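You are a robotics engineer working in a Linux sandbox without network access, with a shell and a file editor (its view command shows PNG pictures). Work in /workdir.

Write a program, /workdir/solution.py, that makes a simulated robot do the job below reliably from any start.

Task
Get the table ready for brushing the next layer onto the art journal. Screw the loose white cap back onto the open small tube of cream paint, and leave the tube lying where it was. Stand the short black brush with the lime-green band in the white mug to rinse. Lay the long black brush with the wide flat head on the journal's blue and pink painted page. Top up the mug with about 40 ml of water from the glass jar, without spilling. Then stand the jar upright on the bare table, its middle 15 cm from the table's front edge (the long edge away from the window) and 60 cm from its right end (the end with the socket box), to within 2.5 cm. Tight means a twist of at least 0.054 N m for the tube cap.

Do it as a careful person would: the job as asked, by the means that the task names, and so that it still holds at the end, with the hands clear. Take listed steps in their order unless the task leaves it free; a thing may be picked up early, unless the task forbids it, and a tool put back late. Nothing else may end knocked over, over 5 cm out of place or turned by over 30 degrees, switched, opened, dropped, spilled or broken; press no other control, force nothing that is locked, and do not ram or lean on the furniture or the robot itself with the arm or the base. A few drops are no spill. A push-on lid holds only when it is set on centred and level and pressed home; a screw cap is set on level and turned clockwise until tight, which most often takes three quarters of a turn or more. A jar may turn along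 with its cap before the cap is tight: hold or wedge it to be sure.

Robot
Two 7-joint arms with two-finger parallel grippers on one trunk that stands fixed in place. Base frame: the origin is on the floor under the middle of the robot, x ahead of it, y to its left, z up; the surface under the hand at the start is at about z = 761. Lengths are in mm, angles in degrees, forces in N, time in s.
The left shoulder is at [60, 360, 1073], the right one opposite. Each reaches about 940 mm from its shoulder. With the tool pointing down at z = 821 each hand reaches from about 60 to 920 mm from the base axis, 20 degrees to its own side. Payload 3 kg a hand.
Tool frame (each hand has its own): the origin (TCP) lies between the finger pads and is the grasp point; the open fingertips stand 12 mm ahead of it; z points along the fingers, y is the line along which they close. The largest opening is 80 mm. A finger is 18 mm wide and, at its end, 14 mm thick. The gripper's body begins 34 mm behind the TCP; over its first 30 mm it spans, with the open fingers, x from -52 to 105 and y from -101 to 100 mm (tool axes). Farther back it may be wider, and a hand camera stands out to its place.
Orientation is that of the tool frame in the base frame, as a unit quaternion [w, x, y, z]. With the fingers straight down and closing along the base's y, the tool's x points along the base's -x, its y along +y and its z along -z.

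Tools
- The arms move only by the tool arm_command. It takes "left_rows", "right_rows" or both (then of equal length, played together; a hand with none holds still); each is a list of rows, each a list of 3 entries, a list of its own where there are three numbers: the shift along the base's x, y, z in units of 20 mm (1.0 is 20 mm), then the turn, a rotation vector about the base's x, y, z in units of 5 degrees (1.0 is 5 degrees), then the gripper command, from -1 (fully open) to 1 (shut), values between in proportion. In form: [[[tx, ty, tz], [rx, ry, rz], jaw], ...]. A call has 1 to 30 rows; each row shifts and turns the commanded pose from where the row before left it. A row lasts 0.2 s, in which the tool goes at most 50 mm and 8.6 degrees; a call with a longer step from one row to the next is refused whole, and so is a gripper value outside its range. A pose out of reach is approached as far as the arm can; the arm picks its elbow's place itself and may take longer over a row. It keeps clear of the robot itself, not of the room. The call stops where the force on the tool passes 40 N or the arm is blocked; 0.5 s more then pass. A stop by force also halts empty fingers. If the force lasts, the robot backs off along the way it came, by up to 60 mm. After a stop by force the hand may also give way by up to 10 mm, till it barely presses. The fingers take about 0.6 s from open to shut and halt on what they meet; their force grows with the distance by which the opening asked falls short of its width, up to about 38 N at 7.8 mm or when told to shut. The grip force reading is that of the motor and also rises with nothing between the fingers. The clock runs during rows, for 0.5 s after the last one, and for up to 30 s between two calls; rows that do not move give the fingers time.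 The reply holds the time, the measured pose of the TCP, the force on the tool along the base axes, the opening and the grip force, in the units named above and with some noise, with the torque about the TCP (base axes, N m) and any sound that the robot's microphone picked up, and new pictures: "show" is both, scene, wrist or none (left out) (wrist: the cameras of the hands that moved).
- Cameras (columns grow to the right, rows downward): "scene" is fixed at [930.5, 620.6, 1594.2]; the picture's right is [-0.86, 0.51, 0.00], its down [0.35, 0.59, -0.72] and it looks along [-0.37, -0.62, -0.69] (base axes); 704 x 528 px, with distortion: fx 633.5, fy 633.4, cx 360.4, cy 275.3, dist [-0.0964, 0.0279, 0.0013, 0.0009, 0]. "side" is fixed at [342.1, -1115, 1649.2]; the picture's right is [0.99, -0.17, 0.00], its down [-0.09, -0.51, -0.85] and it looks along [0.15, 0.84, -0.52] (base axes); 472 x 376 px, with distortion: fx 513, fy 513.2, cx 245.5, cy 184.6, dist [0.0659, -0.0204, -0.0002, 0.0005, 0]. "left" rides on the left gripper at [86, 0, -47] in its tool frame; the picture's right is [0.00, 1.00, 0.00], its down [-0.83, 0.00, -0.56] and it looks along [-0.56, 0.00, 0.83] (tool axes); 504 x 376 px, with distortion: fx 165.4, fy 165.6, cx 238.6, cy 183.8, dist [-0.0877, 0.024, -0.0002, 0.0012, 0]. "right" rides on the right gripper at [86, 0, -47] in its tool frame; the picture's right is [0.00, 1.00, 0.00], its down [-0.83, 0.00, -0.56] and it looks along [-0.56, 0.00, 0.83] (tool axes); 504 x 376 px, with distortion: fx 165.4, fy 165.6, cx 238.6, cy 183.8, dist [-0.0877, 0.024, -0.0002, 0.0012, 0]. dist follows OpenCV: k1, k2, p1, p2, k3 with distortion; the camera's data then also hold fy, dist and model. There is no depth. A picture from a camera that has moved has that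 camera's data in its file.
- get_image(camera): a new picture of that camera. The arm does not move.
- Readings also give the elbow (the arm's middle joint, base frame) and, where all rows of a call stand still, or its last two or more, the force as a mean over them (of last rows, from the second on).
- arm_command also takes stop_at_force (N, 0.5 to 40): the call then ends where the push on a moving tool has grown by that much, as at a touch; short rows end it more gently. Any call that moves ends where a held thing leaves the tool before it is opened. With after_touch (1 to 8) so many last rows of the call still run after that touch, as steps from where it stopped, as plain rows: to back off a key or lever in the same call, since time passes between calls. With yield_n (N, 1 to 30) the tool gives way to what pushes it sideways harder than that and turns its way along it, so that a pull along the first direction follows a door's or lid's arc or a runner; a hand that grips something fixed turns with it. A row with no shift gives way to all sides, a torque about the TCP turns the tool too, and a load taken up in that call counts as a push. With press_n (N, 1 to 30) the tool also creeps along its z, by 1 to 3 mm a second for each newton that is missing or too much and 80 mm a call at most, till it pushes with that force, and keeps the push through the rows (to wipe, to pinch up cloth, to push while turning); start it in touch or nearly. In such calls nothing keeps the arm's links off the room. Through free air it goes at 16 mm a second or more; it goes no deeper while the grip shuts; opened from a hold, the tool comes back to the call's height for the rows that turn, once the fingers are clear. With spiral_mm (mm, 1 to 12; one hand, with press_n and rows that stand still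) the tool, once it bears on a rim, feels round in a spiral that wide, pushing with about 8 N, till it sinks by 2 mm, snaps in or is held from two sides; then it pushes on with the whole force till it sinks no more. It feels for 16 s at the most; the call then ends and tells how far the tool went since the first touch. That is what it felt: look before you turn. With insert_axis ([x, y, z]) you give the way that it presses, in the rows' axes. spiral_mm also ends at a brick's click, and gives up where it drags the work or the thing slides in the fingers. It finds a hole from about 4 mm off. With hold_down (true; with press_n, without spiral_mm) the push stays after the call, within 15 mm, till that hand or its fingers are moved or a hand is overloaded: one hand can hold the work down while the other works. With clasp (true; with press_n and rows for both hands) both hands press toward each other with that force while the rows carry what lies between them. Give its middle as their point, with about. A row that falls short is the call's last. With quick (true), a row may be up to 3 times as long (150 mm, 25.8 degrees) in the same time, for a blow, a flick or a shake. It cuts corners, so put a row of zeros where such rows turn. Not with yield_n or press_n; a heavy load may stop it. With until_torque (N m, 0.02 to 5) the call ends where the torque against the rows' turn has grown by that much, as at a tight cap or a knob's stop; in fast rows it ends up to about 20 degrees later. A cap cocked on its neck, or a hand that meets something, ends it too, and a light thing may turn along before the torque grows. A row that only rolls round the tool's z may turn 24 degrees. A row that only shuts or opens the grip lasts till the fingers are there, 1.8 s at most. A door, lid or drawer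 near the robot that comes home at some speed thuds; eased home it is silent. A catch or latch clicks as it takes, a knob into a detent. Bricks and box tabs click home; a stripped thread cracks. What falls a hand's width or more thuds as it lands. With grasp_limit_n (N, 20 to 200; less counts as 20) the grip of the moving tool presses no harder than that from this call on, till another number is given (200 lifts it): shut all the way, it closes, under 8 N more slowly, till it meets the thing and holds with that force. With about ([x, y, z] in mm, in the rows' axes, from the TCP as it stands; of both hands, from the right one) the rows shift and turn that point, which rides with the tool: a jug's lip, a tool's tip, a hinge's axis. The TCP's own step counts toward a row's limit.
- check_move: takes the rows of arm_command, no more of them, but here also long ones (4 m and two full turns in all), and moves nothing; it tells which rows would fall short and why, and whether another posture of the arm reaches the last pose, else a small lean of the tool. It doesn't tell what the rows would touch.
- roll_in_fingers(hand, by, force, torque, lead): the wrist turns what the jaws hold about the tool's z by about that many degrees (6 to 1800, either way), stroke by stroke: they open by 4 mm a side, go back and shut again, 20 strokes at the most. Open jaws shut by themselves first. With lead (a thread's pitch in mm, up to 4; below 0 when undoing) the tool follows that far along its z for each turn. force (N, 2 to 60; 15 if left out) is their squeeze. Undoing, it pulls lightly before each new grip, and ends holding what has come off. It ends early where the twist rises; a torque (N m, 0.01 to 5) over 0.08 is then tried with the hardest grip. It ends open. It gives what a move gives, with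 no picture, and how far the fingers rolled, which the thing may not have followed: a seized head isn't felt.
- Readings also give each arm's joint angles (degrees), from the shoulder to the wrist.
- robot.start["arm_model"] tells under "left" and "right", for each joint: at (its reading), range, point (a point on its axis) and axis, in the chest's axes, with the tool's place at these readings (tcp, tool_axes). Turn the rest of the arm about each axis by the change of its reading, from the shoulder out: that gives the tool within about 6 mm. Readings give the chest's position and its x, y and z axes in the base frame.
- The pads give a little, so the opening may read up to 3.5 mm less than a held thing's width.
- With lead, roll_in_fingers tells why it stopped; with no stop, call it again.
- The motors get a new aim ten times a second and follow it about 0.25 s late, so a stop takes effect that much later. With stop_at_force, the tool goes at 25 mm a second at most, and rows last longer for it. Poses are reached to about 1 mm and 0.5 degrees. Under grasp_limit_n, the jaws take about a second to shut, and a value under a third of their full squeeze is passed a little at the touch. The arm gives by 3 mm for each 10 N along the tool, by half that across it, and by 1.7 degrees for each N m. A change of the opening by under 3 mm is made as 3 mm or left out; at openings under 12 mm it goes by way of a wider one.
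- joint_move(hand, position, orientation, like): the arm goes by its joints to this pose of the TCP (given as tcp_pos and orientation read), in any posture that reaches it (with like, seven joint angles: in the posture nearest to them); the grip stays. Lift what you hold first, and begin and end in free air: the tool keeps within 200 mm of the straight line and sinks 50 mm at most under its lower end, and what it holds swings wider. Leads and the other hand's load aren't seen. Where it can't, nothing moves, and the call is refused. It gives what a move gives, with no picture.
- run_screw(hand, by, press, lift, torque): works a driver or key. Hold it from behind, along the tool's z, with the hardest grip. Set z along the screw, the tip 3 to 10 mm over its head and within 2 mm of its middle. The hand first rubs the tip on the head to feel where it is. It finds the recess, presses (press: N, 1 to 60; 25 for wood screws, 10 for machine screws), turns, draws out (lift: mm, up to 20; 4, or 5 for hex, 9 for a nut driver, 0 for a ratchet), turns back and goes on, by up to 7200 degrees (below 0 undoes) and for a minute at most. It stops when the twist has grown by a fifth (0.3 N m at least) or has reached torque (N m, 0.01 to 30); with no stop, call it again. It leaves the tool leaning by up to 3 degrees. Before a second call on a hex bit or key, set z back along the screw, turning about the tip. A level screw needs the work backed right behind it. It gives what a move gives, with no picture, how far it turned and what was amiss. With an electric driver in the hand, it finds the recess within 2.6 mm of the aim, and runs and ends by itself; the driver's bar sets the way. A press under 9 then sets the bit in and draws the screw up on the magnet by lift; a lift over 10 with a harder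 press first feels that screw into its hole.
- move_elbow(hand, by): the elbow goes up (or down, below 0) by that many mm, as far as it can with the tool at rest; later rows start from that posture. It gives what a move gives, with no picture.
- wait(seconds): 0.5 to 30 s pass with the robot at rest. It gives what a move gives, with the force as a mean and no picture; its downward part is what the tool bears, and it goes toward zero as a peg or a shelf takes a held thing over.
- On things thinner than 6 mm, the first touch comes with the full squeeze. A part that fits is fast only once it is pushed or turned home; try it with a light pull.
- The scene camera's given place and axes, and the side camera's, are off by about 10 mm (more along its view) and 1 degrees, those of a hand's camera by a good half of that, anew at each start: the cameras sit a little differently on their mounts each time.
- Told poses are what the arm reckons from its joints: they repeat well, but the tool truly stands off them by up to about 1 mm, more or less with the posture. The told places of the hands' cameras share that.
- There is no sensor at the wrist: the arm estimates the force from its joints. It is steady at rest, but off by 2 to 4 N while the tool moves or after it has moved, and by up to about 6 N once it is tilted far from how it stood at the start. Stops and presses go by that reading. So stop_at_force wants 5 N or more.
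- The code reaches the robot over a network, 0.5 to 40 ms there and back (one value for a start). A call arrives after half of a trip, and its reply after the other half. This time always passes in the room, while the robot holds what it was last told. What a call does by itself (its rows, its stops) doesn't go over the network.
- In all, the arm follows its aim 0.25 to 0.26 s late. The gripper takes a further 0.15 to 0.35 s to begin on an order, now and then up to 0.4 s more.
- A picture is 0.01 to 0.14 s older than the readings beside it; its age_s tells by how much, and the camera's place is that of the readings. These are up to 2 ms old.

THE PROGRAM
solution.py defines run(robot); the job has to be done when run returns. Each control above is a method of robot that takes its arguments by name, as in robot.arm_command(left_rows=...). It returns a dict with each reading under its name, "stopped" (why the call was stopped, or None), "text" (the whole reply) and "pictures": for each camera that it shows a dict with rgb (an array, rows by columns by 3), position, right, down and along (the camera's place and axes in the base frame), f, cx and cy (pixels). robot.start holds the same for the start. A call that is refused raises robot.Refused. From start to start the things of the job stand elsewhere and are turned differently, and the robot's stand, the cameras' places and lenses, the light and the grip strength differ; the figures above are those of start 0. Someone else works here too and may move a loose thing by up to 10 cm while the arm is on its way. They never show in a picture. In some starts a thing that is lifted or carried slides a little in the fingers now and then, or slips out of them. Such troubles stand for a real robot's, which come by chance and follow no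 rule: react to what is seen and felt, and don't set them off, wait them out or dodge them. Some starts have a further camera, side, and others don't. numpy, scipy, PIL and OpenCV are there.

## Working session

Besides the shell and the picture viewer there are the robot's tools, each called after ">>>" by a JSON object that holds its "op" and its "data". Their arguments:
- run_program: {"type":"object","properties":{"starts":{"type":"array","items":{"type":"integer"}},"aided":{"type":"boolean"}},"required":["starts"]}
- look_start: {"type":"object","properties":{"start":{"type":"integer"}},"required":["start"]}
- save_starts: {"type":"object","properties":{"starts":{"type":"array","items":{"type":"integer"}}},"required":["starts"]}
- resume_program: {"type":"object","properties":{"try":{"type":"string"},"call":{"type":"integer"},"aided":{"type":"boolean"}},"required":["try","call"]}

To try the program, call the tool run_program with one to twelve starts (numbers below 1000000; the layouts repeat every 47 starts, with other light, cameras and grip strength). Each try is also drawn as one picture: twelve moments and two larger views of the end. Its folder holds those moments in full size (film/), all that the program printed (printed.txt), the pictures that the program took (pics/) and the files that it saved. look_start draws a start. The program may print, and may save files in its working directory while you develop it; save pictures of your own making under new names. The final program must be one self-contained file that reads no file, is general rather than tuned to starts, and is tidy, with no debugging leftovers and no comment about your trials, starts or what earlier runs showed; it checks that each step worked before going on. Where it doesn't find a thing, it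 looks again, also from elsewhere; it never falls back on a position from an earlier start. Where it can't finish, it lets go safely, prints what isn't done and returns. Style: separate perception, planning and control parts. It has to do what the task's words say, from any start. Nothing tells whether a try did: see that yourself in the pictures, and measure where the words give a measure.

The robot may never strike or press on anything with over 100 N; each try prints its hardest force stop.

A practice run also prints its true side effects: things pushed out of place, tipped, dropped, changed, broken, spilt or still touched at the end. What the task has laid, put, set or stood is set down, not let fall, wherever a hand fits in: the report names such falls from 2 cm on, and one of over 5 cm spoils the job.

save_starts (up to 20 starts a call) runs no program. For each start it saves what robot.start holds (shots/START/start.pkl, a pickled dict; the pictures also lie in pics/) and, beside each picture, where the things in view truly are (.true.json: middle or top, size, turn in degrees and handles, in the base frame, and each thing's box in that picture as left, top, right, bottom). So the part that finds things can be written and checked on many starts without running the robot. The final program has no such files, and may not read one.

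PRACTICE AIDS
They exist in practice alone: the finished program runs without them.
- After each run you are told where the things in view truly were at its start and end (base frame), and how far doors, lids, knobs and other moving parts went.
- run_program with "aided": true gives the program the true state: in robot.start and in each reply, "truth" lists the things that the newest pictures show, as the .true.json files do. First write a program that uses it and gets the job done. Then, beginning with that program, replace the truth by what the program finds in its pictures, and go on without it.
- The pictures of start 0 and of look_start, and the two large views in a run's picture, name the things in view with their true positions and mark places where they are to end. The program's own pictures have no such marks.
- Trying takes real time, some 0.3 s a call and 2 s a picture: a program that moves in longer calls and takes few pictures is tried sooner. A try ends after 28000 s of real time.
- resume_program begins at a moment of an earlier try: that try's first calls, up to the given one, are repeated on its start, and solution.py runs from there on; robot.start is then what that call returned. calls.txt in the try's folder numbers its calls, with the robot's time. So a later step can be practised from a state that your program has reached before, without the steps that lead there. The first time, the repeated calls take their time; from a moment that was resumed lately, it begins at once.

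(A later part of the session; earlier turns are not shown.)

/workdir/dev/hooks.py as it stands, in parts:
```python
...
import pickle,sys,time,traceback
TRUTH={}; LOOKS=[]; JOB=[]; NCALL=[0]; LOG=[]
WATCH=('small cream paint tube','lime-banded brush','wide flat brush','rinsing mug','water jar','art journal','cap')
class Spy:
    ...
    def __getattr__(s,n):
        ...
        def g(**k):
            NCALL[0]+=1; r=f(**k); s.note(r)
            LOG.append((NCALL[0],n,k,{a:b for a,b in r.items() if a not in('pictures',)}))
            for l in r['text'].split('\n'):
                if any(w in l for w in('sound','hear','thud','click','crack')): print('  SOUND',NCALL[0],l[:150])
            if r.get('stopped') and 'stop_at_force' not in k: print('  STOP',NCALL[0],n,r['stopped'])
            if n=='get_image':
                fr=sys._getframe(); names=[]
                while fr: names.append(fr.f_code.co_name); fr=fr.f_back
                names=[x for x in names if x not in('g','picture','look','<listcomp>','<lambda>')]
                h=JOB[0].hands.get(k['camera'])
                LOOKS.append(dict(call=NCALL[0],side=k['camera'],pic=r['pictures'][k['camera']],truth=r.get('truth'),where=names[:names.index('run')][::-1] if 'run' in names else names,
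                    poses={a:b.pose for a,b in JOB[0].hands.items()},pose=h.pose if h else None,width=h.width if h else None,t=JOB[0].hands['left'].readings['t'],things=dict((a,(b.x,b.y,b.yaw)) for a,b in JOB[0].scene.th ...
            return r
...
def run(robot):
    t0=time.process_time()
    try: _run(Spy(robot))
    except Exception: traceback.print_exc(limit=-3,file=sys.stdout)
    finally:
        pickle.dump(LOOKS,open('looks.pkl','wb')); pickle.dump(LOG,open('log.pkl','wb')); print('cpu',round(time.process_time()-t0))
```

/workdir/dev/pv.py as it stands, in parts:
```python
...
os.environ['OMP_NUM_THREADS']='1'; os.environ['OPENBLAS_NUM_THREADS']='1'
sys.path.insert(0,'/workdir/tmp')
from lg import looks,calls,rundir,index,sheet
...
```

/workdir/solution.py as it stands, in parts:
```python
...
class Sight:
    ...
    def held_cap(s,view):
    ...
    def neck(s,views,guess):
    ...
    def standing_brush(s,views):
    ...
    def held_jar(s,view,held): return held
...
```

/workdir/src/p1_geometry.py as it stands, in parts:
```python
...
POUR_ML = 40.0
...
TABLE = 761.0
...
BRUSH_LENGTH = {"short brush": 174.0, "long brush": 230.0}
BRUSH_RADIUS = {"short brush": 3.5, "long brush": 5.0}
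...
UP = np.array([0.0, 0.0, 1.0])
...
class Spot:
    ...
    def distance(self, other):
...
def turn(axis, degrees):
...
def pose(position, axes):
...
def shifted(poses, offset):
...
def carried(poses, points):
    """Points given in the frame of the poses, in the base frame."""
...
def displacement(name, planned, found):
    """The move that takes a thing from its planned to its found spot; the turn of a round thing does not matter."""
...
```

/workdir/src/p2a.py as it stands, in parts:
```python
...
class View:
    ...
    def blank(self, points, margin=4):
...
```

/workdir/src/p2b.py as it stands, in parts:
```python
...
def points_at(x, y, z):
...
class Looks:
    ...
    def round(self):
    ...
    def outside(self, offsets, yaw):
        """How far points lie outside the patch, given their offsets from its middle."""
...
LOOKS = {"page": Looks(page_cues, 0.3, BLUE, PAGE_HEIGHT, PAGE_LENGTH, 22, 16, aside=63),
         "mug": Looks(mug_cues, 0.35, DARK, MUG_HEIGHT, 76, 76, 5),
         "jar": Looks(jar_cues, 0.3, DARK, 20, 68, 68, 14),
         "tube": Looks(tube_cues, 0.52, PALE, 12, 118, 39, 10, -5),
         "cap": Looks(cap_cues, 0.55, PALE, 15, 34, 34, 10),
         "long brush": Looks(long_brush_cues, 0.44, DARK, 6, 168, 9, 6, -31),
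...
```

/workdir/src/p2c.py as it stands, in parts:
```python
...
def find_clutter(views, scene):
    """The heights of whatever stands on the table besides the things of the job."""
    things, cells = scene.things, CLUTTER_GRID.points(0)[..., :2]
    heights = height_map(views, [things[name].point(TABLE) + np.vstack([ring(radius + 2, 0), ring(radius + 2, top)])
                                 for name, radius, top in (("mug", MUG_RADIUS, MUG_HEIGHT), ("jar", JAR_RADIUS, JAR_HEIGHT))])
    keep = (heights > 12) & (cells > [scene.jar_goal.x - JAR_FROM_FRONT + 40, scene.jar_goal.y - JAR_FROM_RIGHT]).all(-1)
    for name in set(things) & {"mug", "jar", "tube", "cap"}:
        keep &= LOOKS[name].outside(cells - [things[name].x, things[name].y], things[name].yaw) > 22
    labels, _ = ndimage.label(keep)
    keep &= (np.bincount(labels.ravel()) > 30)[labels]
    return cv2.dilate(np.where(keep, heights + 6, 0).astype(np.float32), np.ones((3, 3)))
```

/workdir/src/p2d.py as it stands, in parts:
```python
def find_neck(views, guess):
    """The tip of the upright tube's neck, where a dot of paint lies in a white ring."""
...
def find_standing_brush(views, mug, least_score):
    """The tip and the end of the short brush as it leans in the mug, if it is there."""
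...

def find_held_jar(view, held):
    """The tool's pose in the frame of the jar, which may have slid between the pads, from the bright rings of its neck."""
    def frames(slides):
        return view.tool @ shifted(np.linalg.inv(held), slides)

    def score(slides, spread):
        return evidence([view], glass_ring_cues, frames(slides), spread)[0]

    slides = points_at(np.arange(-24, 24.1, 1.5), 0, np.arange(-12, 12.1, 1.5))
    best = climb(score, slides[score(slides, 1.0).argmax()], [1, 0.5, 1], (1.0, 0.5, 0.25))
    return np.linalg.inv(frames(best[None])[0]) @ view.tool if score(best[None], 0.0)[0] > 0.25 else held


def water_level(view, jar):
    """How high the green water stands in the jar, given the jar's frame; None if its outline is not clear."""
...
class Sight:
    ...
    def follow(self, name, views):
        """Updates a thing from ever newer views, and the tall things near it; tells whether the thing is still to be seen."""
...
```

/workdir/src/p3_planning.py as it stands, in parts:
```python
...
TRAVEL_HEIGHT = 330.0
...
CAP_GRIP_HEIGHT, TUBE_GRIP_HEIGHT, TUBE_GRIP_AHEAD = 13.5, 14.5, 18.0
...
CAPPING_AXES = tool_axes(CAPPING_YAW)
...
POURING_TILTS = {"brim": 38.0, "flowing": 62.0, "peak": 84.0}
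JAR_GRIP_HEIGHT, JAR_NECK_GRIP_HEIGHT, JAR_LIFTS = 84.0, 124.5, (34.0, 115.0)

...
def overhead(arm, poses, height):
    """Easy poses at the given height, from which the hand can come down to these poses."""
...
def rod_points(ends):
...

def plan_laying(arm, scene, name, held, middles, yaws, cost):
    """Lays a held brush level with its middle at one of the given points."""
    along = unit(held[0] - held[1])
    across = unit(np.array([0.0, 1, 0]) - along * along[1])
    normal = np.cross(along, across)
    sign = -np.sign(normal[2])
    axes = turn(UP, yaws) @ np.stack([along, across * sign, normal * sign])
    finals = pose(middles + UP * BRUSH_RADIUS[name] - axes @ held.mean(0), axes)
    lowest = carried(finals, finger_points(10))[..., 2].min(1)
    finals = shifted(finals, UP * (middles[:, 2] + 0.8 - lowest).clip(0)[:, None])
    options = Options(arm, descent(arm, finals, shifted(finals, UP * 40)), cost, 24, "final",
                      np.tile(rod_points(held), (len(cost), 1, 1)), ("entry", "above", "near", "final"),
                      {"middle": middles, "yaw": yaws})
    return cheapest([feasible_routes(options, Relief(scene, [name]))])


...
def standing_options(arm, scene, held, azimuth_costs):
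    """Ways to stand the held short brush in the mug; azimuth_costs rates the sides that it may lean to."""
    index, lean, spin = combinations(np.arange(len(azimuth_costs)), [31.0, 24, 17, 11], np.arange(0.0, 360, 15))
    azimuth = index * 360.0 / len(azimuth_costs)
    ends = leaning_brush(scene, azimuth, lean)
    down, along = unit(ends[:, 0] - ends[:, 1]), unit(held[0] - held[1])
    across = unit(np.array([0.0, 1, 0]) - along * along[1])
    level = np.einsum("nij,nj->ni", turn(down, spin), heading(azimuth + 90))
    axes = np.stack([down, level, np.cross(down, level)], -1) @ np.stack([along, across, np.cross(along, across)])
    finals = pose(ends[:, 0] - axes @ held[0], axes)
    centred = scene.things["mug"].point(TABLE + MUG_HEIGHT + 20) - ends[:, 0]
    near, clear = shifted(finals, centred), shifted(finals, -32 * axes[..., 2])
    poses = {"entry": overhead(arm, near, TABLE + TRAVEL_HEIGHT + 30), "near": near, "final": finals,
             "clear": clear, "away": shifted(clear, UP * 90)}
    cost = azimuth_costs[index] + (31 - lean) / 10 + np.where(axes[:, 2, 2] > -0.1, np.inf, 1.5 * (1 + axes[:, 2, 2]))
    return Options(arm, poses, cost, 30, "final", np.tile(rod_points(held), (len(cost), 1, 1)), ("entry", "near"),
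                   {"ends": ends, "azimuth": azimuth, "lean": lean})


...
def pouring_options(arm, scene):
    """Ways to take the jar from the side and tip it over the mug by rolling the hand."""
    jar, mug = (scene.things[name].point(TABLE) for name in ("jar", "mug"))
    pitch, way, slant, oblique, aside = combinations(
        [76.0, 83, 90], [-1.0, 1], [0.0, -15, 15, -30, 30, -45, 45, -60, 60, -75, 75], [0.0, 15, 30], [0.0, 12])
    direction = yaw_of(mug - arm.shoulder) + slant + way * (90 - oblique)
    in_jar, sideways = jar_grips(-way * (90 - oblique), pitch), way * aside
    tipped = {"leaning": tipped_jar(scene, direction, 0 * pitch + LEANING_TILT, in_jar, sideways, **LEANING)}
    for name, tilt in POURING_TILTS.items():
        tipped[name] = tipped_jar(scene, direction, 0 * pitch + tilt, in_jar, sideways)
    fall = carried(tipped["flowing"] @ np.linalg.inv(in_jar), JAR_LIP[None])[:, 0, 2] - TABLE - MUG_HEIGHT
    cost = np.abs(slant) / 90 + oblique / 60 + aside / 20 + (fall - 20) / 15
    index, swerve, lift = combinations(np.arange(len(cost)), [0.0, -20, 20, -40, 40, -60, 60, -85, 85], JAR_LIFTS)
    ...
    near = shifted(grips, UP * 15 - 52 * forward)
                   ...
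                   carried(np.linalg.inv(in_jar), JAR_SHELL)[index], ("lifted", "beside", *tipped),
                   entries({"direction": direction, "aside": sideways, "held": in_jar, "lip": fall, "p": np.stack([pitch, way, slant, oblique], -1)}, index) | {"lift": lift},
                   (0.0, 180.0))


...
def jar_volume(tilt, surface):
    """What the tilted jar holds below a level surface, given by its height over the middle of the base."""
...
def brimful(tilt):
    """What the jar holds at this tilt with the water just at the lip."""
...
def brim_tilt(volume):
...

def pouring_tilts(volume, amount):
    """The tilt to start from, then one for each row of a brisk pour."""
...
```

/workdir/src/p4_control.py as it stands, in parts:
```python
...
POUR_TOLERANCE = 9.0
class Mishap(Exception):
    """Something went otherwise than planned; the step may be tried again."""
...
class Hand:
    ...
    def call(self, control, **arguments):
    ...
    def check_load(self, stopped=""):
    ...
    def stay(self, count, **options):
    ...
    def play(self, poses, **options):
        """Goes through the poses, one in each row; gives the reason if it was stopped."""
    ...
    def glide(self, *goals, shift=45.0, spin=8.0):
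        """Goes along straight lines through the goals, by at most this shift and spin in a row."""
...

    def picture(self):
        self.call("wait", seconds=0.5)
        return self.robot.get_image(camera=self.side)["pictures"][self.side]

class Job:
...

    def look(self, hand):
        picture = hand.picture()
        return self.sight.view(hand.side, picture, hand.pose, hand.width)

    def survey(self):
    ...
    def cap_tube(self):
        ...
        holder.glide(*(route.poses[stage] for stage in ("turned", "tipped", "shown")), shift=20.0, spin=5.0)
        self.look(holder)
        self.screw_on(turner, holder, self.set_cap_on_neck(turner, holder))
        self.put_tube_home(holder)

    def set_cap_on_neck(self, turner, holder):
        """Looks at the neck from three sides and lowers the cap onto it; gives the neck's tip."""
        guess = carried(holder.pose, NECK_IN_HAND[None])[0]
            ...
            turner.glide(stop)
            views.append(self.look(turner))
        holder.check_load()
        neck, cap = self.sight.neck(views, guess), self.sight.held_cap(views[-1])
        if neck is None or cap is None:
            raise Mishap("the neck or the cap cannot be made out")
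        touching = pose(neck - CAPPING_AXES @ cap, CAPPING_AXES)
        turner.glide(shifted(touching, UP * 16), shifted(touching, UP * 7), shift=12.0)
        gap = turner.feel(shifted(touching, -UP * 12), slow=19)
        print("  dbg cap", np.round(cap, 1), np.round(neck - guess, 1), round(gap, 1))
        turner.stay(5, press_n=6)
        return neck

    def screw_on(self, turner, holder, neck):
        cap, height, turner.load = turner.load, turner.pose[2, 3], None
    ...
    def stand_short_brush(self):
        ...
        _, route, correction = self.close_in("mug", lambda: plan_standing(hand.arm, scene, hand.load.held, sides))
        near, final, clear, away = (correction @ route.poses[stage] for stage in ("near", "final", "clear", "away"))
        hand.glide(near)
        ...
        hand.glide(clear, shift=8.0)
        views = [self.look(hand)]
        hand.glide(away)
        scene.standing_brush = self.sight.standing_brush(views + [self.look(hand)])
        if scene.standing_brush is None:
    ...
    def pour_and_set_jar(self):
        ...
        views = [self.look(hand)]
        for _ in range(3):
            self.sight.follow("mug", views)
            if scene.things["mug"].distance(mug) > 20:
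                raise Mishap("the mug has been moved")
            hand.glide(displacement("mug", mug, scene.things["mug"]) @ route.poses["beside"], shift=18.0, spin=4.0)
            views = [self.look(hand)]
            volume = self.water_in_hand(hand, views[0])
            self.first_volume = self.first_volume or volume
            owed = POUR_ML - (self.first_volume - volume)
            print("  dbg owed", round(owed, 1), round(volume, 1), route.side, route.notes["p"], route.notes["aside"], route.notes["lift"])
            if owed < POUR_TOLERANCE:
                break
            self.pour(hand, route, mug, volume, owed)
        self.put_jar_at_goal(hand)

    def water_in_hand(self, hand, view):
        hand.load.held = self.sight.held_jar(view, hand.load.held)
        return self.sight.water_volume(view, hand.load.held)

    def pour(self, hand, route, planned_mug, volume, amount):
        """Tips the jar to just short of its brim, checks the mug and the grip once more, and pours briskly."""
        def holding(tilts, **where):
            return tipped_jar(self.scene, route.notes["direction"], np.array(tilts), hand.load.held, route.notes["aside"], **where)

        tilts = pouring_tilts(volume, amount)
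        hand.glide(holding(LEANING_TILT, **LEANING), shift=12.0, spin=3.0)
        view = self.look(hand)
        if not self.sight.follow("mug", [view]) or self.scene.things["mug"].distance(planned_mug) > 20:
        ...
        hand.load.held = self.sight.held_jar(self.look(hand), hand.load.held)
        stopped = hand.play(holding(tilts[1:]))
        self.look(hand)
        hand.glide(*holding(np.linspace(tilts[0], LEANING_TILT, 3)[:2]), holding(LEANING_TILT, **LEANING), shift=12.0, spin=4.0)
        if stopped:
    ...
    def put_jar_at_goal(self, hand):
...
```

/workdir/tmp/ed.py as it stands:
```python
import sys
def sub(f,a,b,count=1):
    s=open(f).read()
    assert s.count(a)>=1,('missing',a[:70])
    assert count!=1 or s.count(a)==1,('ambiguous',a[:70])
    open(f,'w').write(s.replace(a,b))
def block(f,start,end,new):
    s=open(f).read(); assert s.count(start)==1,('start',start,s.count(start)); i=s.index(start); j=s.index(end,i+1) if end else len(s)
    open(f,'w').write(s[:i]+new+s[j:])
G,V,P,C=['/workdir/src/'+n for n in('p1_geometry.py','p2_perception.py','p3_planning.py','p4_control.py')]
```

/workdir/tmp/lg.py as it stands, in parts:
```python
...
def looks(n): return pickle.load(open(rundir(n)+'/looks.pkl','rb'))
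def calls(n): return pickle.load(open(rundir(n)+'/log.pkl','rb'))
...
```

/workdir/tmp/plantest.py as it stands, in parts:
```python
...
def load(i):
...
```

```bash
cd /workdir && python - <<'E'
import sys; sys.path.insert(0,'/workdir/tmp')
from ed import *
block(P,'def pouring_tilts',None,'''def poured(volume, tilts):
    """What runs out while the jar goes through the tilts, one in each row; the flow grows with the square of the excess."""
    left = volume
    for tilt in tilts:
        excess = max(0.0, left - brimful(tilt) - WEIR_HOLDS_BACK)
        left -= excess - excess / (1 + WEIR_RATE * excess)
    return volume - left


def pouring_tilts(volume, amount):
    """The tilt to start from, then one for each row of a brisk pour; a slow trickle would run down the glass."""
    rising, brim = np.array([-10, -4.5, 2.5]), brim_tilt(volume)
    envelope = np.r_[rising, [10.5] * int(amount / 7 + 1.5), rising[::-1]]
    peaks = np.arange(3, 10.6, 0.1)
    return min((brim + envelope.clip(None, peak) for peak in peaks), key=lambda tilts: abs(poured(volume, tilts) - amount))
''')
sub(P,"JAR_GRIP_HEIGHT, JAR_NECK_GRIP_HEIGHT,","WEIR_RATE, WEIR_HOLDS_BACK = 0.002, 4.6\nJAR_GRIP_HEIGHT, JAR_NECK_GRIP_HEIGHT,")
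sub(P,'''    poses = {"entry": overhead(arm, near, TABLE + TRAVEL_HEIGHT + 30), "near": near, "final": finals,
             "clear": clear, "away": shifted(clear, UP * 90)}''','''    inward = axes[..., 1] * np.sign(((arm.shoulder - ends[:, 1]) * axes[..., 1]).sum(1, keepdims=True))
    poses = {"entry": overhead(arm, near, TABLE + TRAVEL_HEIGHT + 30), "near": near, "final": finals,
             "clear": clear, "away": shifted(clear, UP * 90), "aside": shifted(clear, UP * 100 + inward * [80, 80, 0])}''')
sub(P,''', "held": in_jar, "lip": fall, "p": np.stack([pitch, way, slant, oblique], -1)}, index) | {"lift": lift},''',''', "held": in_jar}, index),''')
c='/workdir/src/p2c.py'
sub(c,'''    for name in set(things) & {"mug", "jar", "tube", "cap"}:
        keep &= LOOKS[name].outside(cells - [things[name].x, things[name].y], things[name].yaw) > 22
''','''    for name, spot in things.items():
        if name in BRUSH_LENGTH:
            keep &= (np.abs((cells - [spot.x, spot.y]) @ turn(UP, spot.yaw)[:2, :2]) > [BRUSH_LENGTH[name] / 2 + 14, 14]).any(-1)
        elif name != "page":
            keep &= LOOKS[name].outside(cells - [spot.x, spot.y], spot.yaw) > 22
''')
sub(C,'''    def picture(self):
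        self.call("wait", seconds=0.5)
''','''    def picture(self, pause):
        self.call("wait", seconds=pause)
''')
sub(C,'''    def look(self, hand):
        picture = hand.picture()
        return self.sight.view(hand.side, picture, hand.pose, hand.width)
''','''    def look(self, hand, pause=0.5):
        picture = hand.picture(pause)
        view = self.sight.view(hand.side, picture, hand.pose, hand.width)
        if hand.load and hand.load.name in BRUSH_LENGTH:
            view.blank(carried(hand.pose, brush_hull(hand.load.name, hand.load.held)))
        return view
''')
sub(P,'''def plan_laying(arm,''','''def brush_hull(name, held):
    """Points round a held brush, in the tool frame."""
    return (rod_points(held)[:, None] + points_at(0, [-2.6, 2.6], [-1.6, 1.6]) * BRUSH_RADIUS[name]).reshape(-1, 3)


def plan_laying(arm,''')
sub(C,"        self.look(holder)\n        self.screw_on(turner, holder, self.set_cap_on_neck(turner, holder))\n","        self.set_cap_on_neck(turner, holder)\n        self.screw_on(turner, holder)\n")
sub(C,'''lowers the cap onto it; gives the neck's tip."""''','''lowers the cap onto it."""''')
sub(C,'''        neck, cap = self.sight.neck(views, guess), self.sight.held_cap(views[-1])
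        if neck is None or cap is None:
            raise Mishap("the neck or the cap cannot be made out")
        touching = pose(neck - CAPPING_AXES @ cap, CAPPING_AXES)
''','''        neck = find_neck(views, guess)
        if neck is None:
            raise Mishap("the tube's neck cannot be made out")
        touching = pose(neck + UP * (CAP_GRIP_HEIGHT - 1.5), CAPPING_AXES)
''')
sub(C,'''        print("  dbg cap", np.round(cap, 1), np.round(neck - guess, 1), round(gap, 1))
        turner.stay(5, press_n=6)
        return neck

    def screw_on(self, turner, holder, neck):''','''        print("  dbg cap", np.round(neck - guess, 1), round(gap, 1))
        turner.stay(5, press_n=6)

    def screw_on(self, turner, holder):''')
sub(C,"        self.look(turner)\n        holder.check_load()\n\n    def put_cap","        holder.check_load()\n\n    def put_cap")
sub(C,'''        near, final, clear, away = (correction @ route.poses[stage] for stage in ("near", "final", "clear", "away"))''','''        near, final, clear, away, aside = (correction @ route.poses[stage] for stage in ("near", "final", "clear", "away", "aside"))''')
sub(C,'''        hand.glide(away)
        scene.standing_brush = self.sight.standing_brush(views + [self.look(hand)])''','''        hand.glide(away, aside)
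        scene.standing_brush = find_standing_brush(views + [self.look(hand)], scene.things["mug"], 0.48)''')
block(C,"        views = [self.look(hand)]\n        for _ in range(3):","    def pour(self",'''        for _ in range(3):
            self.sight.follow("mug", [self.look(hand)])
            if scene.things["mug"].distance(mug) > 20:
                raise Mishap("the mug has been moved")
            hand.glide(displacement("mug", mug, scene.things["mug"]) @ route.poses["beside"], shift=18.0, spin=4.0)
            volume = self.water_in_hand(hand)
            self.first_volume = self.first_volume or volume
            owed = POUR_ML - (self.first_volume - volume)
            print("  dbg owed", round(owed, 1), round(volume, 1), route.side)
            if owed < POUR_TOLERANCE:
                break
            self.pour(hand, route, mug, volume, owed)
        self.put_jar_at_goal(hand)

    def water_in_hand(self, hand):
        """How much the held jar holds, from several pictures taken once the water has settled."""
        levels = []
        for pause in (4.0, 0.6, 0.7):
            view = self.look(hand, pause)
            hand.load.held = find_held_jar(view, hand.load.held)
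            levels.append(water_level(view, hand.pose @ np.linalg.inv(hand.load.held)))
        print("  dbg levels", np.round(np.array(levels, float), 1))
        if levels.count(None) > 1:
            raise Mishap("the water in the jar cannot be made out")
        return jar_volume(0.0, np.median([level for level in levels if level]))

''')
sub(C,"self.sight.held_jar(","find_held_jar(",0)
sub(C,"        stopped = hand.play(holding(tilts[1:]))\n        self.look(hand)\n","        stopped = hand.play(holding(tilts[1:]))\n")
sub('dev/hooks.py',"TRUTH={}; LOOKS=[];","TRUTH={}; SHOTS=[];"); sub('dev/hooks.py',"LOOKS.append","SHOTS.append"); sub('dev/hooks.py',"dump(LOOKS","dump(SHOTS")
E
cat > build.sh <<'E'
#!/bin/bash
cd /workdir
PARTS="src/p1_geometry.py src/p2a.py src/p2b.py src/p2c.py src/p2d.py src/p3_planning.py src/p4_control.py"
case $1 in
 dev) cat $PARTS dev/hooks.py $2 > solution.py;;
 final) cat $PARTS > solution.py;;
esac
python -m py_compile solution.py && wc -l solution.py
E
cat > tmp/t19.py <<'E'
import sys; sys.path.insert(0,'/workdir/dev')
from pv import *
import pv
D=np.array([(75.2,54.8),(62.3,52.6),(58,51),(71.3,54.7),(61,52.5),(64.8,52.6),(58,51.3),(59,52.2),(62.2,51.7)])
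V=np.array([[jar_volume(0,z) for z in d] for d in D]); t=brim_tilt(199) + np.array([-10, -4.5, 2.5] + [8.5] * 6 + [1.5, -5.5, -10])
def f(p):
    pv.WEIR_RATE,pv.WEIR_HOLDS_BACK=p[0]/1000,p[1]; return [poured(a,t)-(a-b) for a,b in V]
o=least_squares(f,[2,4.]); print(o.x,o.fun)
for v,a in((180,40),(200,40),(245,40),(170,10),(170,20)): t=pouring_tilts(v,a); print(v,a,t-brim_tilt(v),poured(v,t))
E
python tmp/t19.py
```

```text
[2.06 7.56] [ 0.4   0.28 -0.23  0.63  1.67 -1.81 -0.23  2.04 -2.66]
180 40 [-10.   -4.5   2.5   9.2   9.2   9.2   9.2   9.2   9.2   9.2   2.5  -4.5 -10. ] 39.82811411426184
200 40 [-10.   -4.5   2.5   9.1   9.1   9.1   9.1   9.1   9.1   9.1   2.5  -4.5 -10. ] 40.123917642536355
245 40 [-10.   -4.5   2.5   9.6   9.6   9.6   9.6   9.6   9.6   9.6   2.5  -4.5 -10. ] 39.871649733868765
170 10 [-10.   -4.5   2.5   6.7   6.7   2.5  -4.5 -10. ] 10.092928987098645
170 20 [-10.   -4.5   2.5   7.4   7.4   7.4   7.4   2.5  -4.5 -10. ] 19.901759141946542
```

```bash
cd /workdir && python - <<'E'
import sys; sys.path.insert(0,'/workdir/tmp')
from ed import *
sub(P,"0.002, 4.6","0.00206, 7.5"); sub(P,"int(amount / 7 + 1.5)","int(amount / 6 + 1.5)")
E
./build.sh dev; python -m pyflakes solution.py 2>/dev/null | head
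```

```text
2130 solution.py
```

>>> {"op": "run_program", "data": {"starts": [49,0,7], "aided": true}}

```text
start 49: the program ran to its end; ended at 479 s after 242 calls; force stops 0; side effects: none; picture: runs/024_start49/film.png
truly, at the start (base frame, mm): small cream paint tube middle [430.0, 130.0, 772.0], turned -90.0 degrees; lime-banded brush middle [638.0, -21.0, 766.0], turned 1.0 degrees; rinsing mug middle [874.0, -20.0, 810.0], turned -89.0 degrees; wide flat brush middle [534.0, -259.0, 767.0], turned 52.0 degrees; art journal middle [667.0, 72.0, 766.0], turned -89.0 degrees; water jar middle [689.0, -269.0, 825.0], turned 54.0 degrees; table front top [345.0, 50.0, 760.0], turned -90.0 degrees; heat tool switch middle [736.0, -421.0, 816.0], slid to 0.0 (shut 0.0, open 12.0); heat tool middle [742.0, -421.0, 786.0], turned 2.0 degrees; wide flat brush bristles middle [606.0, -169.0, 766.0], turned to 0.1 degrees (shut -45.0, open 45.0); clip lever middle [670.0, 151.0, 777.0], turned to -1.5 degrees (shut -31.0, open 30.0); bulldog clip middle [669.0, 160.0, 769.0], turned -89.0 degrees; large pink paint tube middle [682.0, 237.0, 774.0], turned -82.0 degrees; tube cap middle [743.0, 208.0, 779.0], turned 100.0 degrees; pink paint dab middle [636.0, -121.0, 765.0], slid to -0.0 (shut 0.0, open 1.0); peach paint dab middle [615.0, -118.0, 765.0], slid to -0.0 (shut 0.0, open 1.0)
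truly, at the end (base frame, mm): small cream paint tube middle [431.0, 129.0, 772.0], turned -90.0 degrees; lime-banded brush middle [875.0, -11.0, 843.0], turned -153.0 degrees; rinsing mug middle [874.0, -20.0, 810.0], turned -89.0 degrees; wide flat brush middle [659.0, 68.0, 777.0], turned 28.0 degrees; art journal middle [667.0, 72.0, 766.0], turned -89.0 degrees; water jar middle [372.0, -196.0, 824.0], turned 49.0 degrees; table front top [345.0, 50.0, 760.0], turned -90.0 degrees; white canvas board middle [562.0, 580.0, 761.0], turned -87.0 degrees
truly, parts that move: heat tool switch slides from 0 (shut) to 12 (open) mm: 0 at the start, 0 to 0 on the way, 0 at the end; wide flat brush bristles turns from -45 (shut) to 45 (open) degrees: 0.1 at the start, -1.7 to 0.1 on the way, 0.1 at the end; clip lever turns from -31 (shut) to 30 (open) degrees: -1.5 at the start, -31 to -1.2 on the way, -1.5 at the end; pink paint dab slides from 0 (shut) to 1 (open) mm: -0 at the start, -0 to -0 on the way, -0 at the end; peach paint dab slides from 0 (shut) to 1 (open) mm: -0 at the start, -0 to -0 on the way, -0 at the end; painted page turns from 0 (shut) to 180 (open) degrees: -0 at the start, -0 to -0 on the way, -0 at the end; lime-banded brush bristles turns from -45 (shut) to 45 (open) degrees: 0.1 at the start, -0.4 to 0.1 on the way, -0.4 at the end; cream paint dab slides from 0 (shut) to 1 (open) mm: -0 at the start, -0 to -0 on the way, -0 at the end
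  dbg found page [668.7  72.3   1.4] 0.62
  dbg found mug [856.  -19.6   0. ] 0.69
  dbg found jar [ 690.2 -268.5    0. ] 0.49
  dbg found tube [430.3 129.7  -0.5] 0.79
  dbg found cap [401.7  -9.2   0. ] 0.74
  dbg found long brush [ 539.7 -252.    51.4] 0.66
  dbg found short brush [644.7 -20.6   1. ] 0.75
  dbg cap [0.  0.4 0. ] 7.1
  STOP 92 roll_in_fingers the twist at the wrist rose to the torque asked for
  dbg roll 452.0 2.2 the twist at the wrist rose to the torque asked for
  dbg gap 8.4 [-0.  1.  0.]
  dbg gap 1.9 [-0.  1.  0.]
  dbg short brush left [152.   0.   0.   0.   0.] w 5.5 rise -0.2
  dbg stand 30.0 31.0 -0.6 5.5
  dbg gap -0.3 [-0.  0.  0.]
  dbg long brush right [110.   0.   0.   0.   0.] w 10.7 rise -0.1
  dbg touch 4.4
  dbg levels [60.6 60.3 60.3]
  dbg owed 40.0 193.4 left
  dbg levels [44.1 46.4 46.7]
  dbg owed -7.5 145.9 left
all done
cpu 68

start 0: the program ran to its end; ended at 503 s after 261 calls; force stops 0; side effects: none; picture: runs/024_start0/film.png
truly, at the start (base frame, mm): small cream paint tube middle [430.0, 180.0, 772.0], turned -90.0 degrees; lime-banded brush middle [638.0, 29.0, 766.0], turned 1.0 degrees; rinsing mug middle [902.0, 108.0, 810.0], turned -10.0 degrees; wide flat brush middle [841.0, -218.0, 767.0], turned 156.0 degrees; art journal middle [667.0, 122.0, 766.0], turned -89.0 degrees; water jar middle [872.0, -33.0, 825.0], turned 26.0 degrees; table front top [345.0, 100.0, 760.0], turned -90.0 degrees; heat tool switch middle [736.0, -371.0, 816.0], slid to 0.0 (shut 0.0, open 12.0); wide flat brush bristles middle [736.0, -171.0, 766.0], turned to 0.1 degrees (shut -45.0, open 45.0); heat tool middle [742.0, -371.0, 786.0], turned 2.0 degrees; red paint dab middle [663.0, -71.0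, 765.0], slid to -0.0 (shut 0.0, open 1.0); pink paint dab middle [636.0, -71.0, 765.0], slid to -0.0 (shut 0.0, open 1.0); peach paint dab middle [615.0, -68.0, 765.0], slid to -0.0 (shut 0.0, open 1.0); paint palette middle [659.0, -56.0, 762.0], turned -92.0 degrees; cream paint dab middle [589.0, -62.0, 765.0], slid to -0.0 (shut 0.0, open 1.0); clip lever middle [670.0, 201.0, 777.0], turned to -1.5 degrees (shut -31.0, open 30.0)
truly, at the end (base frame, mm): small cream paint tube middle [431.0, 179.0, 772.0], turned -91.0 degrees; lime-banded brush middle [912.0, 111.0, 846.0], turned -119.0 degrees; rinsing mug middle [902.0, 108.0, 810.0], turned -10.0 degrees; wide flat brush middle [659.0, 118.0, 777.0], turned 28.0 degrees; art journal middle [667.0, 122.0, 766.0], turned -89.0 degrees; water jar middle [373.0, -149.0, 824.0], turned -21.0 degrees; table front top [345.0, 100.0, 760.0], turned -90.0 degrees; white canvas board middle [562.0, 630.0, 761.0], turned -87.0 degrees; ribbon offcut middle [573.0, 371.0, 762.0], its own corners [[555.0, 388.0, 762.0], [579.0, 349.0, 762.0], [591.0, 355.0, 762.0], [568.0, 393.0, 762.0]], 100% lying open
truly, parts that move: heat tool switch slides from 0 (shut) to 12 (open) mm: 0 at the start, 0 to 0 on the way, 0 at the end; wide flat brush bristles turns from -45 (shut) to 45 (open) degrees: 0.1 at the start, -0.4 to 0.1 on the way, 0.1 at the end; red paint dab slides from 0 (shut) to 1 (open) mm: -0 at the start, -0 to -0 on the way, -0 at the end; pink paint dab slides from 0 (shut) to 1 (open) mm: -0 at the start, -0 to -0 on the way, -0 at the end; peach paint dab slides from 0 (shut) to 1 (open) mm: -0 at the start, -0 to -0 on the way, -0 at the end; cream paint dab slides from 0 (shut) to 1 (open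) mm: -0 at the start, -0 to -0 on the way, -0 at the end; clip lever turns from -31 (shut) to 30 (open) degrees: -1.5 at the start, -31 to -1.4 on the way, -31 at the end; painted page turns from 0 (shut) to 180 (open) degrees: -0 at the start, -0 to -0 on the way, -0 at the end
  dbg found page [666.8 122.8   1.4] 0.65
  dbg found mug [898.   91.2   0. ] 0.72
  dbg found jar [871.3 -31.8   0. ] 0.54
  dbg found tube [ 4.285e+02  1.800e+02 -3.000e-01] 0.84
  dbg found cap [399.7  40.3   0. ] 0.77
  dbg found long brush [ 833.6 -214.2  155.7] 0.75
  dbg found short brush [643.5  29.6   1.2] 0.76
  dbg cap [-1.3  1.3  0.4] 7.5
  STOP 92 roll_in_fingers the twist at the wrist rose to the torque asked for
  dbg roll 463.0 1.8 the twist at the wrist rose to the torque asked for
  dbg gap 8.4 [-0.  1.  0.]
  dbg gap 1.4 [-0.  1.  0.]
  dbg short brush left [152.   0.   0.   0.   0.] w 5.3 rise 0.0
  dbg stand 60.0 31.0 1.6 4.9
  dbg gap -0.6 [ 0.  0. -0.]
  dbg long brush right [110.   0.   0.   0.   0.] w 10.6 rise 0.0
  dbg touch 5.2
  dbg levels [57.3 57.3 57.9]
  dbg owed 40.0 183.3 right
  dbg levels [48.4 48.5 48.4]
  dbg owed 9.5 152.7 right
  dbg levels [47.1 47.1 47.1]
  dbg owed 4.4 147.6 right
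all done
cpu 50

start 7: the program ran to its end; ended at 455 s after 244 calls; force stops 1, the hardest at 40 N; side effects: none; picture: runs/024_start7/film.png
truly, at the start (base frame, mm): small cream paint tube middle [480.0, 180.0, 772.0], turned -90.0 degrees; lime-banded brush middle [688.0, 29.0, 766.0], turned 1.0 degrees; rinsing mug middle [893.0, -15.0, 810.0], turned 92.0 degrees; wide flat brush middle [899.0, -199.0, 767.0], turned 180.0 degrees; art journal middle [717.0, 122.0, 766.0], turned -89.0 degrees; water jar middle [943.0, -128.0, 825.0], turned -158.0 degrees; table front top [395.0, 100.0, 760.0], turned -90.0 degrees; pink grid ruler middle [574.0, 229.0, 762.0], turned -91.0 degrees; tube cap middle [450.0, 40.0, 769.0], turned -90.0 degrees; cream paint dab middle [639.0, -62.0, 765.0], slid to -0.0 (shut 0.0, open 1.0); peach paint dab middle [665.0, -68.0, 765.0], slid to -0.0 (shut 0.0, open 1.0); clip lever middle [720.0, 201.0, 777.0], turned to -1.5 degrees (shut -31.0, open 30.0); pink paint dab middle [686.0, -71.0, 765.0], slid to -0.0 (shut 0.0, open 1.0); bulldog clip middle [719.0, 210.0, 769.0], turned -89.0 degrees; painted page middle [717.0, 122.0, 771.0], turned to -0.0 degrees (shut 0.0, open 180.0); ribbon offcut middle [623.0, 371.0, 762.0], its own corners [[605.0, 388.0, 762.0], [629.0, 349.0, 762.0], [641.0, 354.0, 762.0], [618.0, 393.0, 762.0]], 100% lying open
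truly, at the end (base frame, mm): small cream paint tube middle [480.0, 179.0, 772.0], turned -90.0 degrees; lime-banded brush middle [904.0, 12.0, 849.0], turned -94.0 degrees; rinsing mug middle [893.0, -15.0, 810.0], turned 92.0 degrees; wide flat brush middle [721.0, 125.0, 777.0], turned -151.0 degrees; art journal middle [717.0, 122.0, 766.0], turned -89.0 degrees; water jar middle [421.0, -147.0, 824.0], turned -88.0 degrees; table front top [395.0, 100.0, 760.0], turned -90.0 degrees; white canvas board middle [612.0, 630.0, 761.0], turned -87.0 degrees
truly, parts that move: cream paint dab slides from 0 (shut) to 1 (open) mm: -0 at the start, -0 to -0 on the way, -0 at the end; peach paint dab slides from 0 (shut) to 1 (open) mm: -0 at the start, -0 to -0 on the way, -0 at the end; clip lever turns from -31 (shut) to 30 (open) degrees: -1.5 at the start, -31 to -1.4 on the way, -31 at the end; pink paint dab slides from 0 (shut) to 1 (open) mm: -0 at the start, -0 to -0 on the way, -0 at the end; painted page turns from 0 (shut) to 180 (open) degrees: -0 at the start, -0 to -0 on the way, -0 at the end; lime-banded brush bristles turns from -45 (shut) to 45 (open) degrees: 0.1 at the start, 0 to 0.3 on the way, 0 at the end; red paint dab slides from 0 (shut) to 1 (open) mm: -0 at the start, -0 to -0 on the way, -0 at the end; heat tool switch slides from 0 (shut) to 12 (open) mm: 0 at the start, 0 to 0 on the way, 0 at the end
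  dbg found page [ 716.2  122.4 -178.5] 0.66
  dbg found mug [909.6 -13.6   0. ] 0.71
  dbg found jar [ 943.1 -127.5    0. ] 0.65
  dbg found tube [ 4.775e+02  1.793e+02 -3.000e-01] 0.81
  dbg found cap [449.6  39.6   0. ] 0.74
  dbg found long brush [ 890.5 -198.3  179.1] 0.71
  dbg found short brush [693.1  29.2   1.5] 0.78
  dbg cap [-0.6  0.2  1.3] 6.8
  STOP 92 roll_in_fingers the twist at the wrist rose to the torque asked for
  dbg roll 452.0 2.2 the twist at the wrist rose to the torque asked for
  dbg gap 8.0 [-0.  1.  0.]
  dbg gap -1.1 [-0.  1.  0.]
  dbg short brush left [152.  12.   0.   0.   0.] w 4.9 rise -0.1
  dbg stand 90.0 31.0 -0.5 5.0
  dbg gap -0.8 [ 0.  0. -0.]
  dbg long brush right [ 85. -12. 180.   0.   0.] w 10.6 rise 0.1
  dbg touch 3.9
  dbg levels [55.4 55.1 54.9]
  dbg owed 40.0 174.8 right
  dbg levels [44.  45.8 44.8]
  dbg owed 4.4 139.1 right
all done
cpu 39
```

```bash
cd /workdir && python - <<'E'
import sys; sys.path.insert(0,'/workdir/tmp')
from lg import *
for c,n,k,r in calls('24_7'):
    if r.get('stopped') and n=='arm_command': print(c,k.get('stop_at_force'),r['stopped'][:150],r.get('left_ft_force'),r.get('right_ft_force'))
for run in ['24_49','24_0','24_7']:
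    o=None; print(run)
    for c,n,k,r in calls(run):
        for t in r.get('truth') or []:
            if t['name']=='clip lever':
                s={a:b for a,b in t.items() if a not in('name','box','size')}
                if str(s)!=o: print(' ',c,n,r.get('t'),s)
                o=str(s)
    L=calls(run); ii=[l['call'] for l in looks(run) if l['where'][-1]=='pour'][1::2]
    for i in ii:
        c,n,k,r=L[i]; rows=k.get('left_rows') or k.get('right_rows'); side='left' if 'left_rows' in k else 'right'
        tj=[t['tilt'] for t in L[i-1][3].get('truth') if t['name']=='water jar']
        print('  pour',len(rows),'rows dt',round(r['t']-L[i-2][3]['t'],2),'true tilt',tj,[round(np.linalg.norm(x[1])*5,1) for x in rows],L[i-2][3][side+'_wrist_torque'])
E
```

```text
90 6.0 stopped in row 12 (right hand): the force on the tool changed by as much as was asked; the commanded pose now lies on the row's line, as far along as  [1.8, 0.9, -1.0] [0.7, 0.6, 0.8]
100 6.0 stopped in row 14 (left hand): the force on the tool changed by as much as was asked; the commanded pose now lies on the row's line, as far along as t [1.9, -0.2, 1.5] [0.5, 1.0, 0.2]
118 5.0 stopped in row 9 (left hand): the force on the tool changed by as much as was asked; the commanded pose now lies on the row's line, as far along as th [0.9, -0.7, 0.3] [0.6, 1.1, -0.5]
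121 5.0 stopped in row 17 (left hand): the force on the tool passed its limit at 40 N (the readings are from after the stop); the commanded pose is now the me [1.3, 0.3, -0.2] [0.9, 0.8, 0.3]
154 5.0 stopped in row 16 (right hand): the force on the tool changed by as much as was asked; the commanded pose now lies on the row's line, as far along as  [0.3, 0.0, 1.0] [-1.2, 1.6, 1.5]
181 5.0 stopped in row 16 (left hand): the force on the tool changed by as much as was asked; the commanded pose now lies on the row's line, as far along as t [1.3, 0.3, 2.1] [-0.1, 0.4, -0.8]
235 5.0 stopped in row 10 (right hand): the force on the tool changed by as much as was asked; the commanded pose now lies on the row's line, as far along as  [0.5, 1.1, 0.9] [-1.3, -1.0, -0.4]
24_49
  1 joint_move 2.0 {'centre': [670.0, 151.0, 777.0], 'moves': 'turns', 'axis': [-1.0, -0.02, 0.0], 'pivot': [670.0, 156.0, 770.0], 'now': -1.5, 'shut_open': [-31.0, 30.0]}
  125 joint_move 278.4 {'centre': [669.0, 151.0, 777.0], 'moves': 'turns', 'axis': [-1.0, -0.02, 0.0], 'pivot': [669.0, 155.0, 770.0], 'now': -1.5, 'shut_open': [-31.0, 30.0]}
  128 arm_command 281.9 {'centre': [1034.0, -48.0, 773.0], 'moves': 'turns', 'axis': [-0.87, -0.5, 0.0], 'pivot': [1030.0, -42.0, 769.0], 'now': -31.0, 'shut_open': [-31.0, 30.0]}
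  135 arm_command 294.3 {'centre': [669.0, 151.0, 777.0], 'moves': 'turns', 'axis': [-1.0, -0.02, 0.0], 'pivot': [669.0, 155.0, 770.0], 'now': -1.5, 'shut_open': [-31.0, 30.0]}
  136 wait 295.3 {'centre': [1034.0, -48.0, 773.0], 'moves': 'turns', 'axis': [-0.87, -0.5, 0.0], 'pivot': [1030.0, -42.0, 769.0], 'now': -31.0, 'shut_open': [-31.0, 30.0]}
  136 wait 295.3 {'centre': [669.0, 151.0, 777.0], 'moves': 'turns', 'axis': [-1.0, -0.02, 0.0], 'pivot': [669.0, 155.0, 770.0], 'now': -1.5, 'shut_open': [-31.0, 30.0]}
  137 get_image None {'centre': [1034.0, -48.0, 773.0], 'moves': 'turns', 'axis': [-0.87, -0.5, 0.0], 'pivot': [1030.0, -42.0, 769.0], 'now': -31.0, 'shut_open': [-31.0, 30.0]}
  137 get_image None {'centre': [669.0, 151.0, 777.0], 'moves': 'turns', 'axis': [-1.0, -0.02, 0.0], 'pivot': [669.0, 155.0, 770.0], 'now': -1.5, 'shut_open': [-31.0, 30.0]}
  169 arm_command 348.8 {'centre': [669.0, 151.0, 777.0], 'moves': 'turns', 'axis': [-1.0, -0.02, 0.0], 'pivot': [669.0, 155.0, 770.0], 'now': -1.2, 'shut_open': [-31.0, 30.0]}
  170 arm_command 350.1 {'centre': [669.0, 152.0, 777.0], 'moves': 'turns', 'axis': [-1.0, -0.03, 0.0], 'pivot': [669.0, 156.0, 770.0], 'now': -1.2, 'shut_open': [-31.0, 30.0]}
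  171 arm_command 351.6 {'centre': [669.0, 152.0, 777.0], 'moves': 'turns', 'axis': [-1.0, -0.03, 0.0], 'pivot': [669.0, 156.0, 770.0], 'now': -1.5, 'shut_open': [-31.0, 30.0]}
  pour 13 rows dt 3.3 true tilt [57] [np.float64(5.8), np.float64(7.0), np.float64(6.2), np.float64(0.0), np.float64(0.0), np.float64(0.0), np.float64(0.0), np.float64(0.0), np.float64(0.0), np.float64(0.0), np.float64(6.2), np.float64(7.0), np.float64(5.5)] [0.0, -0.39, 0.65]
24_0
  1 joint_move 3.0 {'centre': [670.0, 201.0, 777.0], 'moves': 'turns', 'axis': [-1.0, -0.02, 0.0], 'pivot': [670.0, 206.0, 770.0], 'now': -1.5, 'shut_open': [-31.0, 30.0]}
  118 arm_command 264.6 {'centre': [670.0, 201.0, 777.0], 'moves': 'turns', 'axis': [-1.0, -0.02, 0.0], 'pivot': [670.0, 206.0, 770.0], 'now': -1.4, 'shut_open': [-31.0, 30.0]}
  119 arm_command 265.3 {'centre': [670.0, 201.0, 777.0], 'moves': 'turns', 'axis': [-1.0, -0.02, 0.0], 'pivot': [670.0, 206.0, 770.0], 'now': -1.5, 'shut_open': [-31.0, 30.0]}
  128 arm_command 284.1 {'centre': [1034.0, 2.0, 773.0], 'moves': 'turns', 'axis': [-0.87, -0.5, 0.0], 'pivot': [1030.0, 8.0, 769.0], 'now': -31.0, 'shut_open': [-31.0, 30.0]}
  138 arm_command 298.8 {'centre': [670.0, 201.0, 777.0], 'moves': 'turns', 'axis': [-1.0, -0.02, 0.0], 'pivot': [670.0, 206.0, 770.0], 'now': -1.5, 'shut_open': [-31.0, 30.0]}
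  197 arm_command 402.1 {'centre': [1034.0, 2.0, 773.0], 'moves': 'turns', 'axis': [-0.87, -0.5, 0.0], 'pivot': [1030.0, 8.0, 769.0], 'now': -31.0, 'shut_open': [-31.0, 30.0]}
  pour 13 rows dt 3.4 true tilt [58] [np.float64(5.1), np.float64(7.0), np.float64(6.3), np.float64(0.0), np.float64(0.0), np.float64(0.0), np.float64(0.0), np.float64(0.0), np.float64(0.0), np.float64(0.0), np.float64(6.3), np.float64(7.0), np.float64(5.5)] [-0.09, -0.71, -0.11]
  pour 8 rows dt 2.2 true tilt [61] [np.float64(5.3), np.float64(7.0), np.float64(3.1), np.float64(0.0), np.float64(0.0), np.float64(3.1), np.float64(7.0), np.float64(5.5)] [0.02, -0.53, -0.29]
24_7
  1 joint_move 2.7 {'centre': [720.0, 201.0, 777.0], 'moves': 'turns', 'axis': [-1.0, -0.02, 0.0], 'pivot': [720.0, 206.0, 770.0], 'now': -1.5, 'shut_open': [-31.0, 30.0]}
  118 arm_command 257.9 {'centre': [720.0, 201.0, 777.0], 'moves': 'turns', 'axis': [-1.0, -0.02, 0.0], 'pivot': [720.0, 206.0, 770.0], 'now': -1.4, 'shut_open': [-31.0, 30.0]}
  119 arm_command 258.6 {'centre': [720.0, 201.0, 777.0], 'moves': 'turns', 'axis': [-1.0, -0.02, 0.0], 'pivot': [720.0, 206.0, 770.0], 'now': -1.5, 'shut_open': [-31.0, 30.0]}
  128 arm_command 276.9 {'centre': [1084.0, 2.0, 773.0], 'moves': 'turns', 'axis': [-0.87, -0.5, 0.0], 'pivot': [1080.0, 8.0, 769.0], 'now': -31.0, 'shut_open': [-31.0, 30.0]}
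  128 arm_command 276.9 {'centre': [720.0, 201.0, 777.0], 'moves': 'turns', 'axis': [-1.0, -0.02, 0.0], 'pivot': [720.0, 206.0, 770.0], 'now': -1.5, 'shut_open': [-31.0, 30.0]}
  129 wait 277.9 {'centre': [1084.0, 2.0, 773.0], 'moves': 'turns', 'axis': [-0.87, -0.5, 0.0], 'pivot': [1080.0, 8.0, 769.0], 'now': -31.0, 'shut_open': [-31.0, 30.0]}
  129 wait 277.9 {'centre': [720.0, 201.0, 777.0], 'moves': 'turns', 'axis': [-1.0, -0.02, 0.0], 'pivot': [720.0, 206.0, 770.0], 'now': -1.5, 'shut_open': [-31.0, 30.0]}
  130 get_image None {'centre': [1084.0, 2.0, 773.0], 'moves': 'turns', 'axis': [-0.87, -0.5, 0.0], 'pivot': [1080.0, 8.0, 769.0], 'now': -31.0, 'shut_open': [-31.0, 30.0]}
  130 get_image None {'centre': [720.0, 201.0, 777.0], 'moves': 'turns', 'axis': [-1.0, -0.02, 0.0], 'pivot': [720.0, 206.0, 770.0], 'now': -1.5, 'shut_open': [-31.0, 30.0]}
  131 arm_command 278.6 {'centre': [1084.0, 2.0, 773.0], 'moves': 'turns', 'axis': [-0.87, -0.5, 0.0], 'pivot': [1080.0, 8.0, 769.0], 'now': -31.0, 'shut_open': [-31.0, 30.0]}
  131 arm_command 278.6 {'centre': [720.0, 201.0, 777.0], 'moves': 'turns', 'axis': [-1.0, -0.02, 0.0], 'pivot': [720.0, 206.0, 770.0], 'now': -1.5, 'shut_open': [-31.0, 30.0]}
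  132 arm_command 283.7 {'centre': [1084.0, 2.0, 773.0], 'moves': 'turns', 'axis': [-0.87, -0.5, 0.0], 'pivot': [1080.0, 8.0, 769.0], 'now': -31.0, 'shut_open': [-31.0, 30.0]}
  135 arm_command 289.3 {'centre': [720.0, 201.0, 777.0], 'moves': 'turns', 'axis': [-1.0, -0.02, 0.0], 'pivot': [720.0, 206.0, 770.0], 'now': -1.5, 'shut_open': [-31.0, 30.0]}
  136 wait 290.3 {'centre': [1084.0, 2.0, 773.0], 'moves': 'turns', 'axis': [-0.87, -0.5, 0.0], 'pivot': [1080.0, 8.0, 769.0], 'now': -31.0, 'shut_open': [-31.0, 30.0]}
  136 wait 290.3 {'centre': [720.0, 201.0, 777.0], 'moves': 'turns', 'axis': [-1.0, -0.02, 0.0], 'pivot': [720.0, 206.0, 770.0], 'now': -1.5, 'shut_open': [-31.0, 30.0]}
  137 get_image None {'centre': [1084.0, 2.0, 773.0], 'moves': 'turns', 'axis': [-0.87, -0.5, 0.0], 'pivot': [1080.0, 8.0, 769.0], 'now': -31.0, 'shut_open': [-31.0, 30.0]}
  137 get_image None {'centre': [720.0, 201.0, 777.0], 'moves': 'turns', 'axis': [-1.0, -0.02, 0.0], 'pivot': [720.0, 206.0, 770.0], 'now': -1.5, 'shut_open': [-31.0, 30.0]}
  191 arm_command 381.4 {'centre': [1084.0, 2.0, 773.0], 'moves': 'turns', 'axis': [-0.87, -0.5, 0.0], 'pivot': [1080.0, 8.0, 769.0], 'now': -31.0, 'shut_open': [-31.0, 30.0]}
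  pour 13 rows dt 3.2 true tilt [59] [np.float64(5.5), np.float64(7.0), np.float64(6.4), np.float64(0.0), np.float64(0.0), np.float64(0.0), np.float64(0.0), np.float64(0.0), np.float64(0.0), np.float64(0.0), np.float64(6.4), np.float64(7.0), np.float64(5.5)] [0.36, 0.07, 0.16]
```

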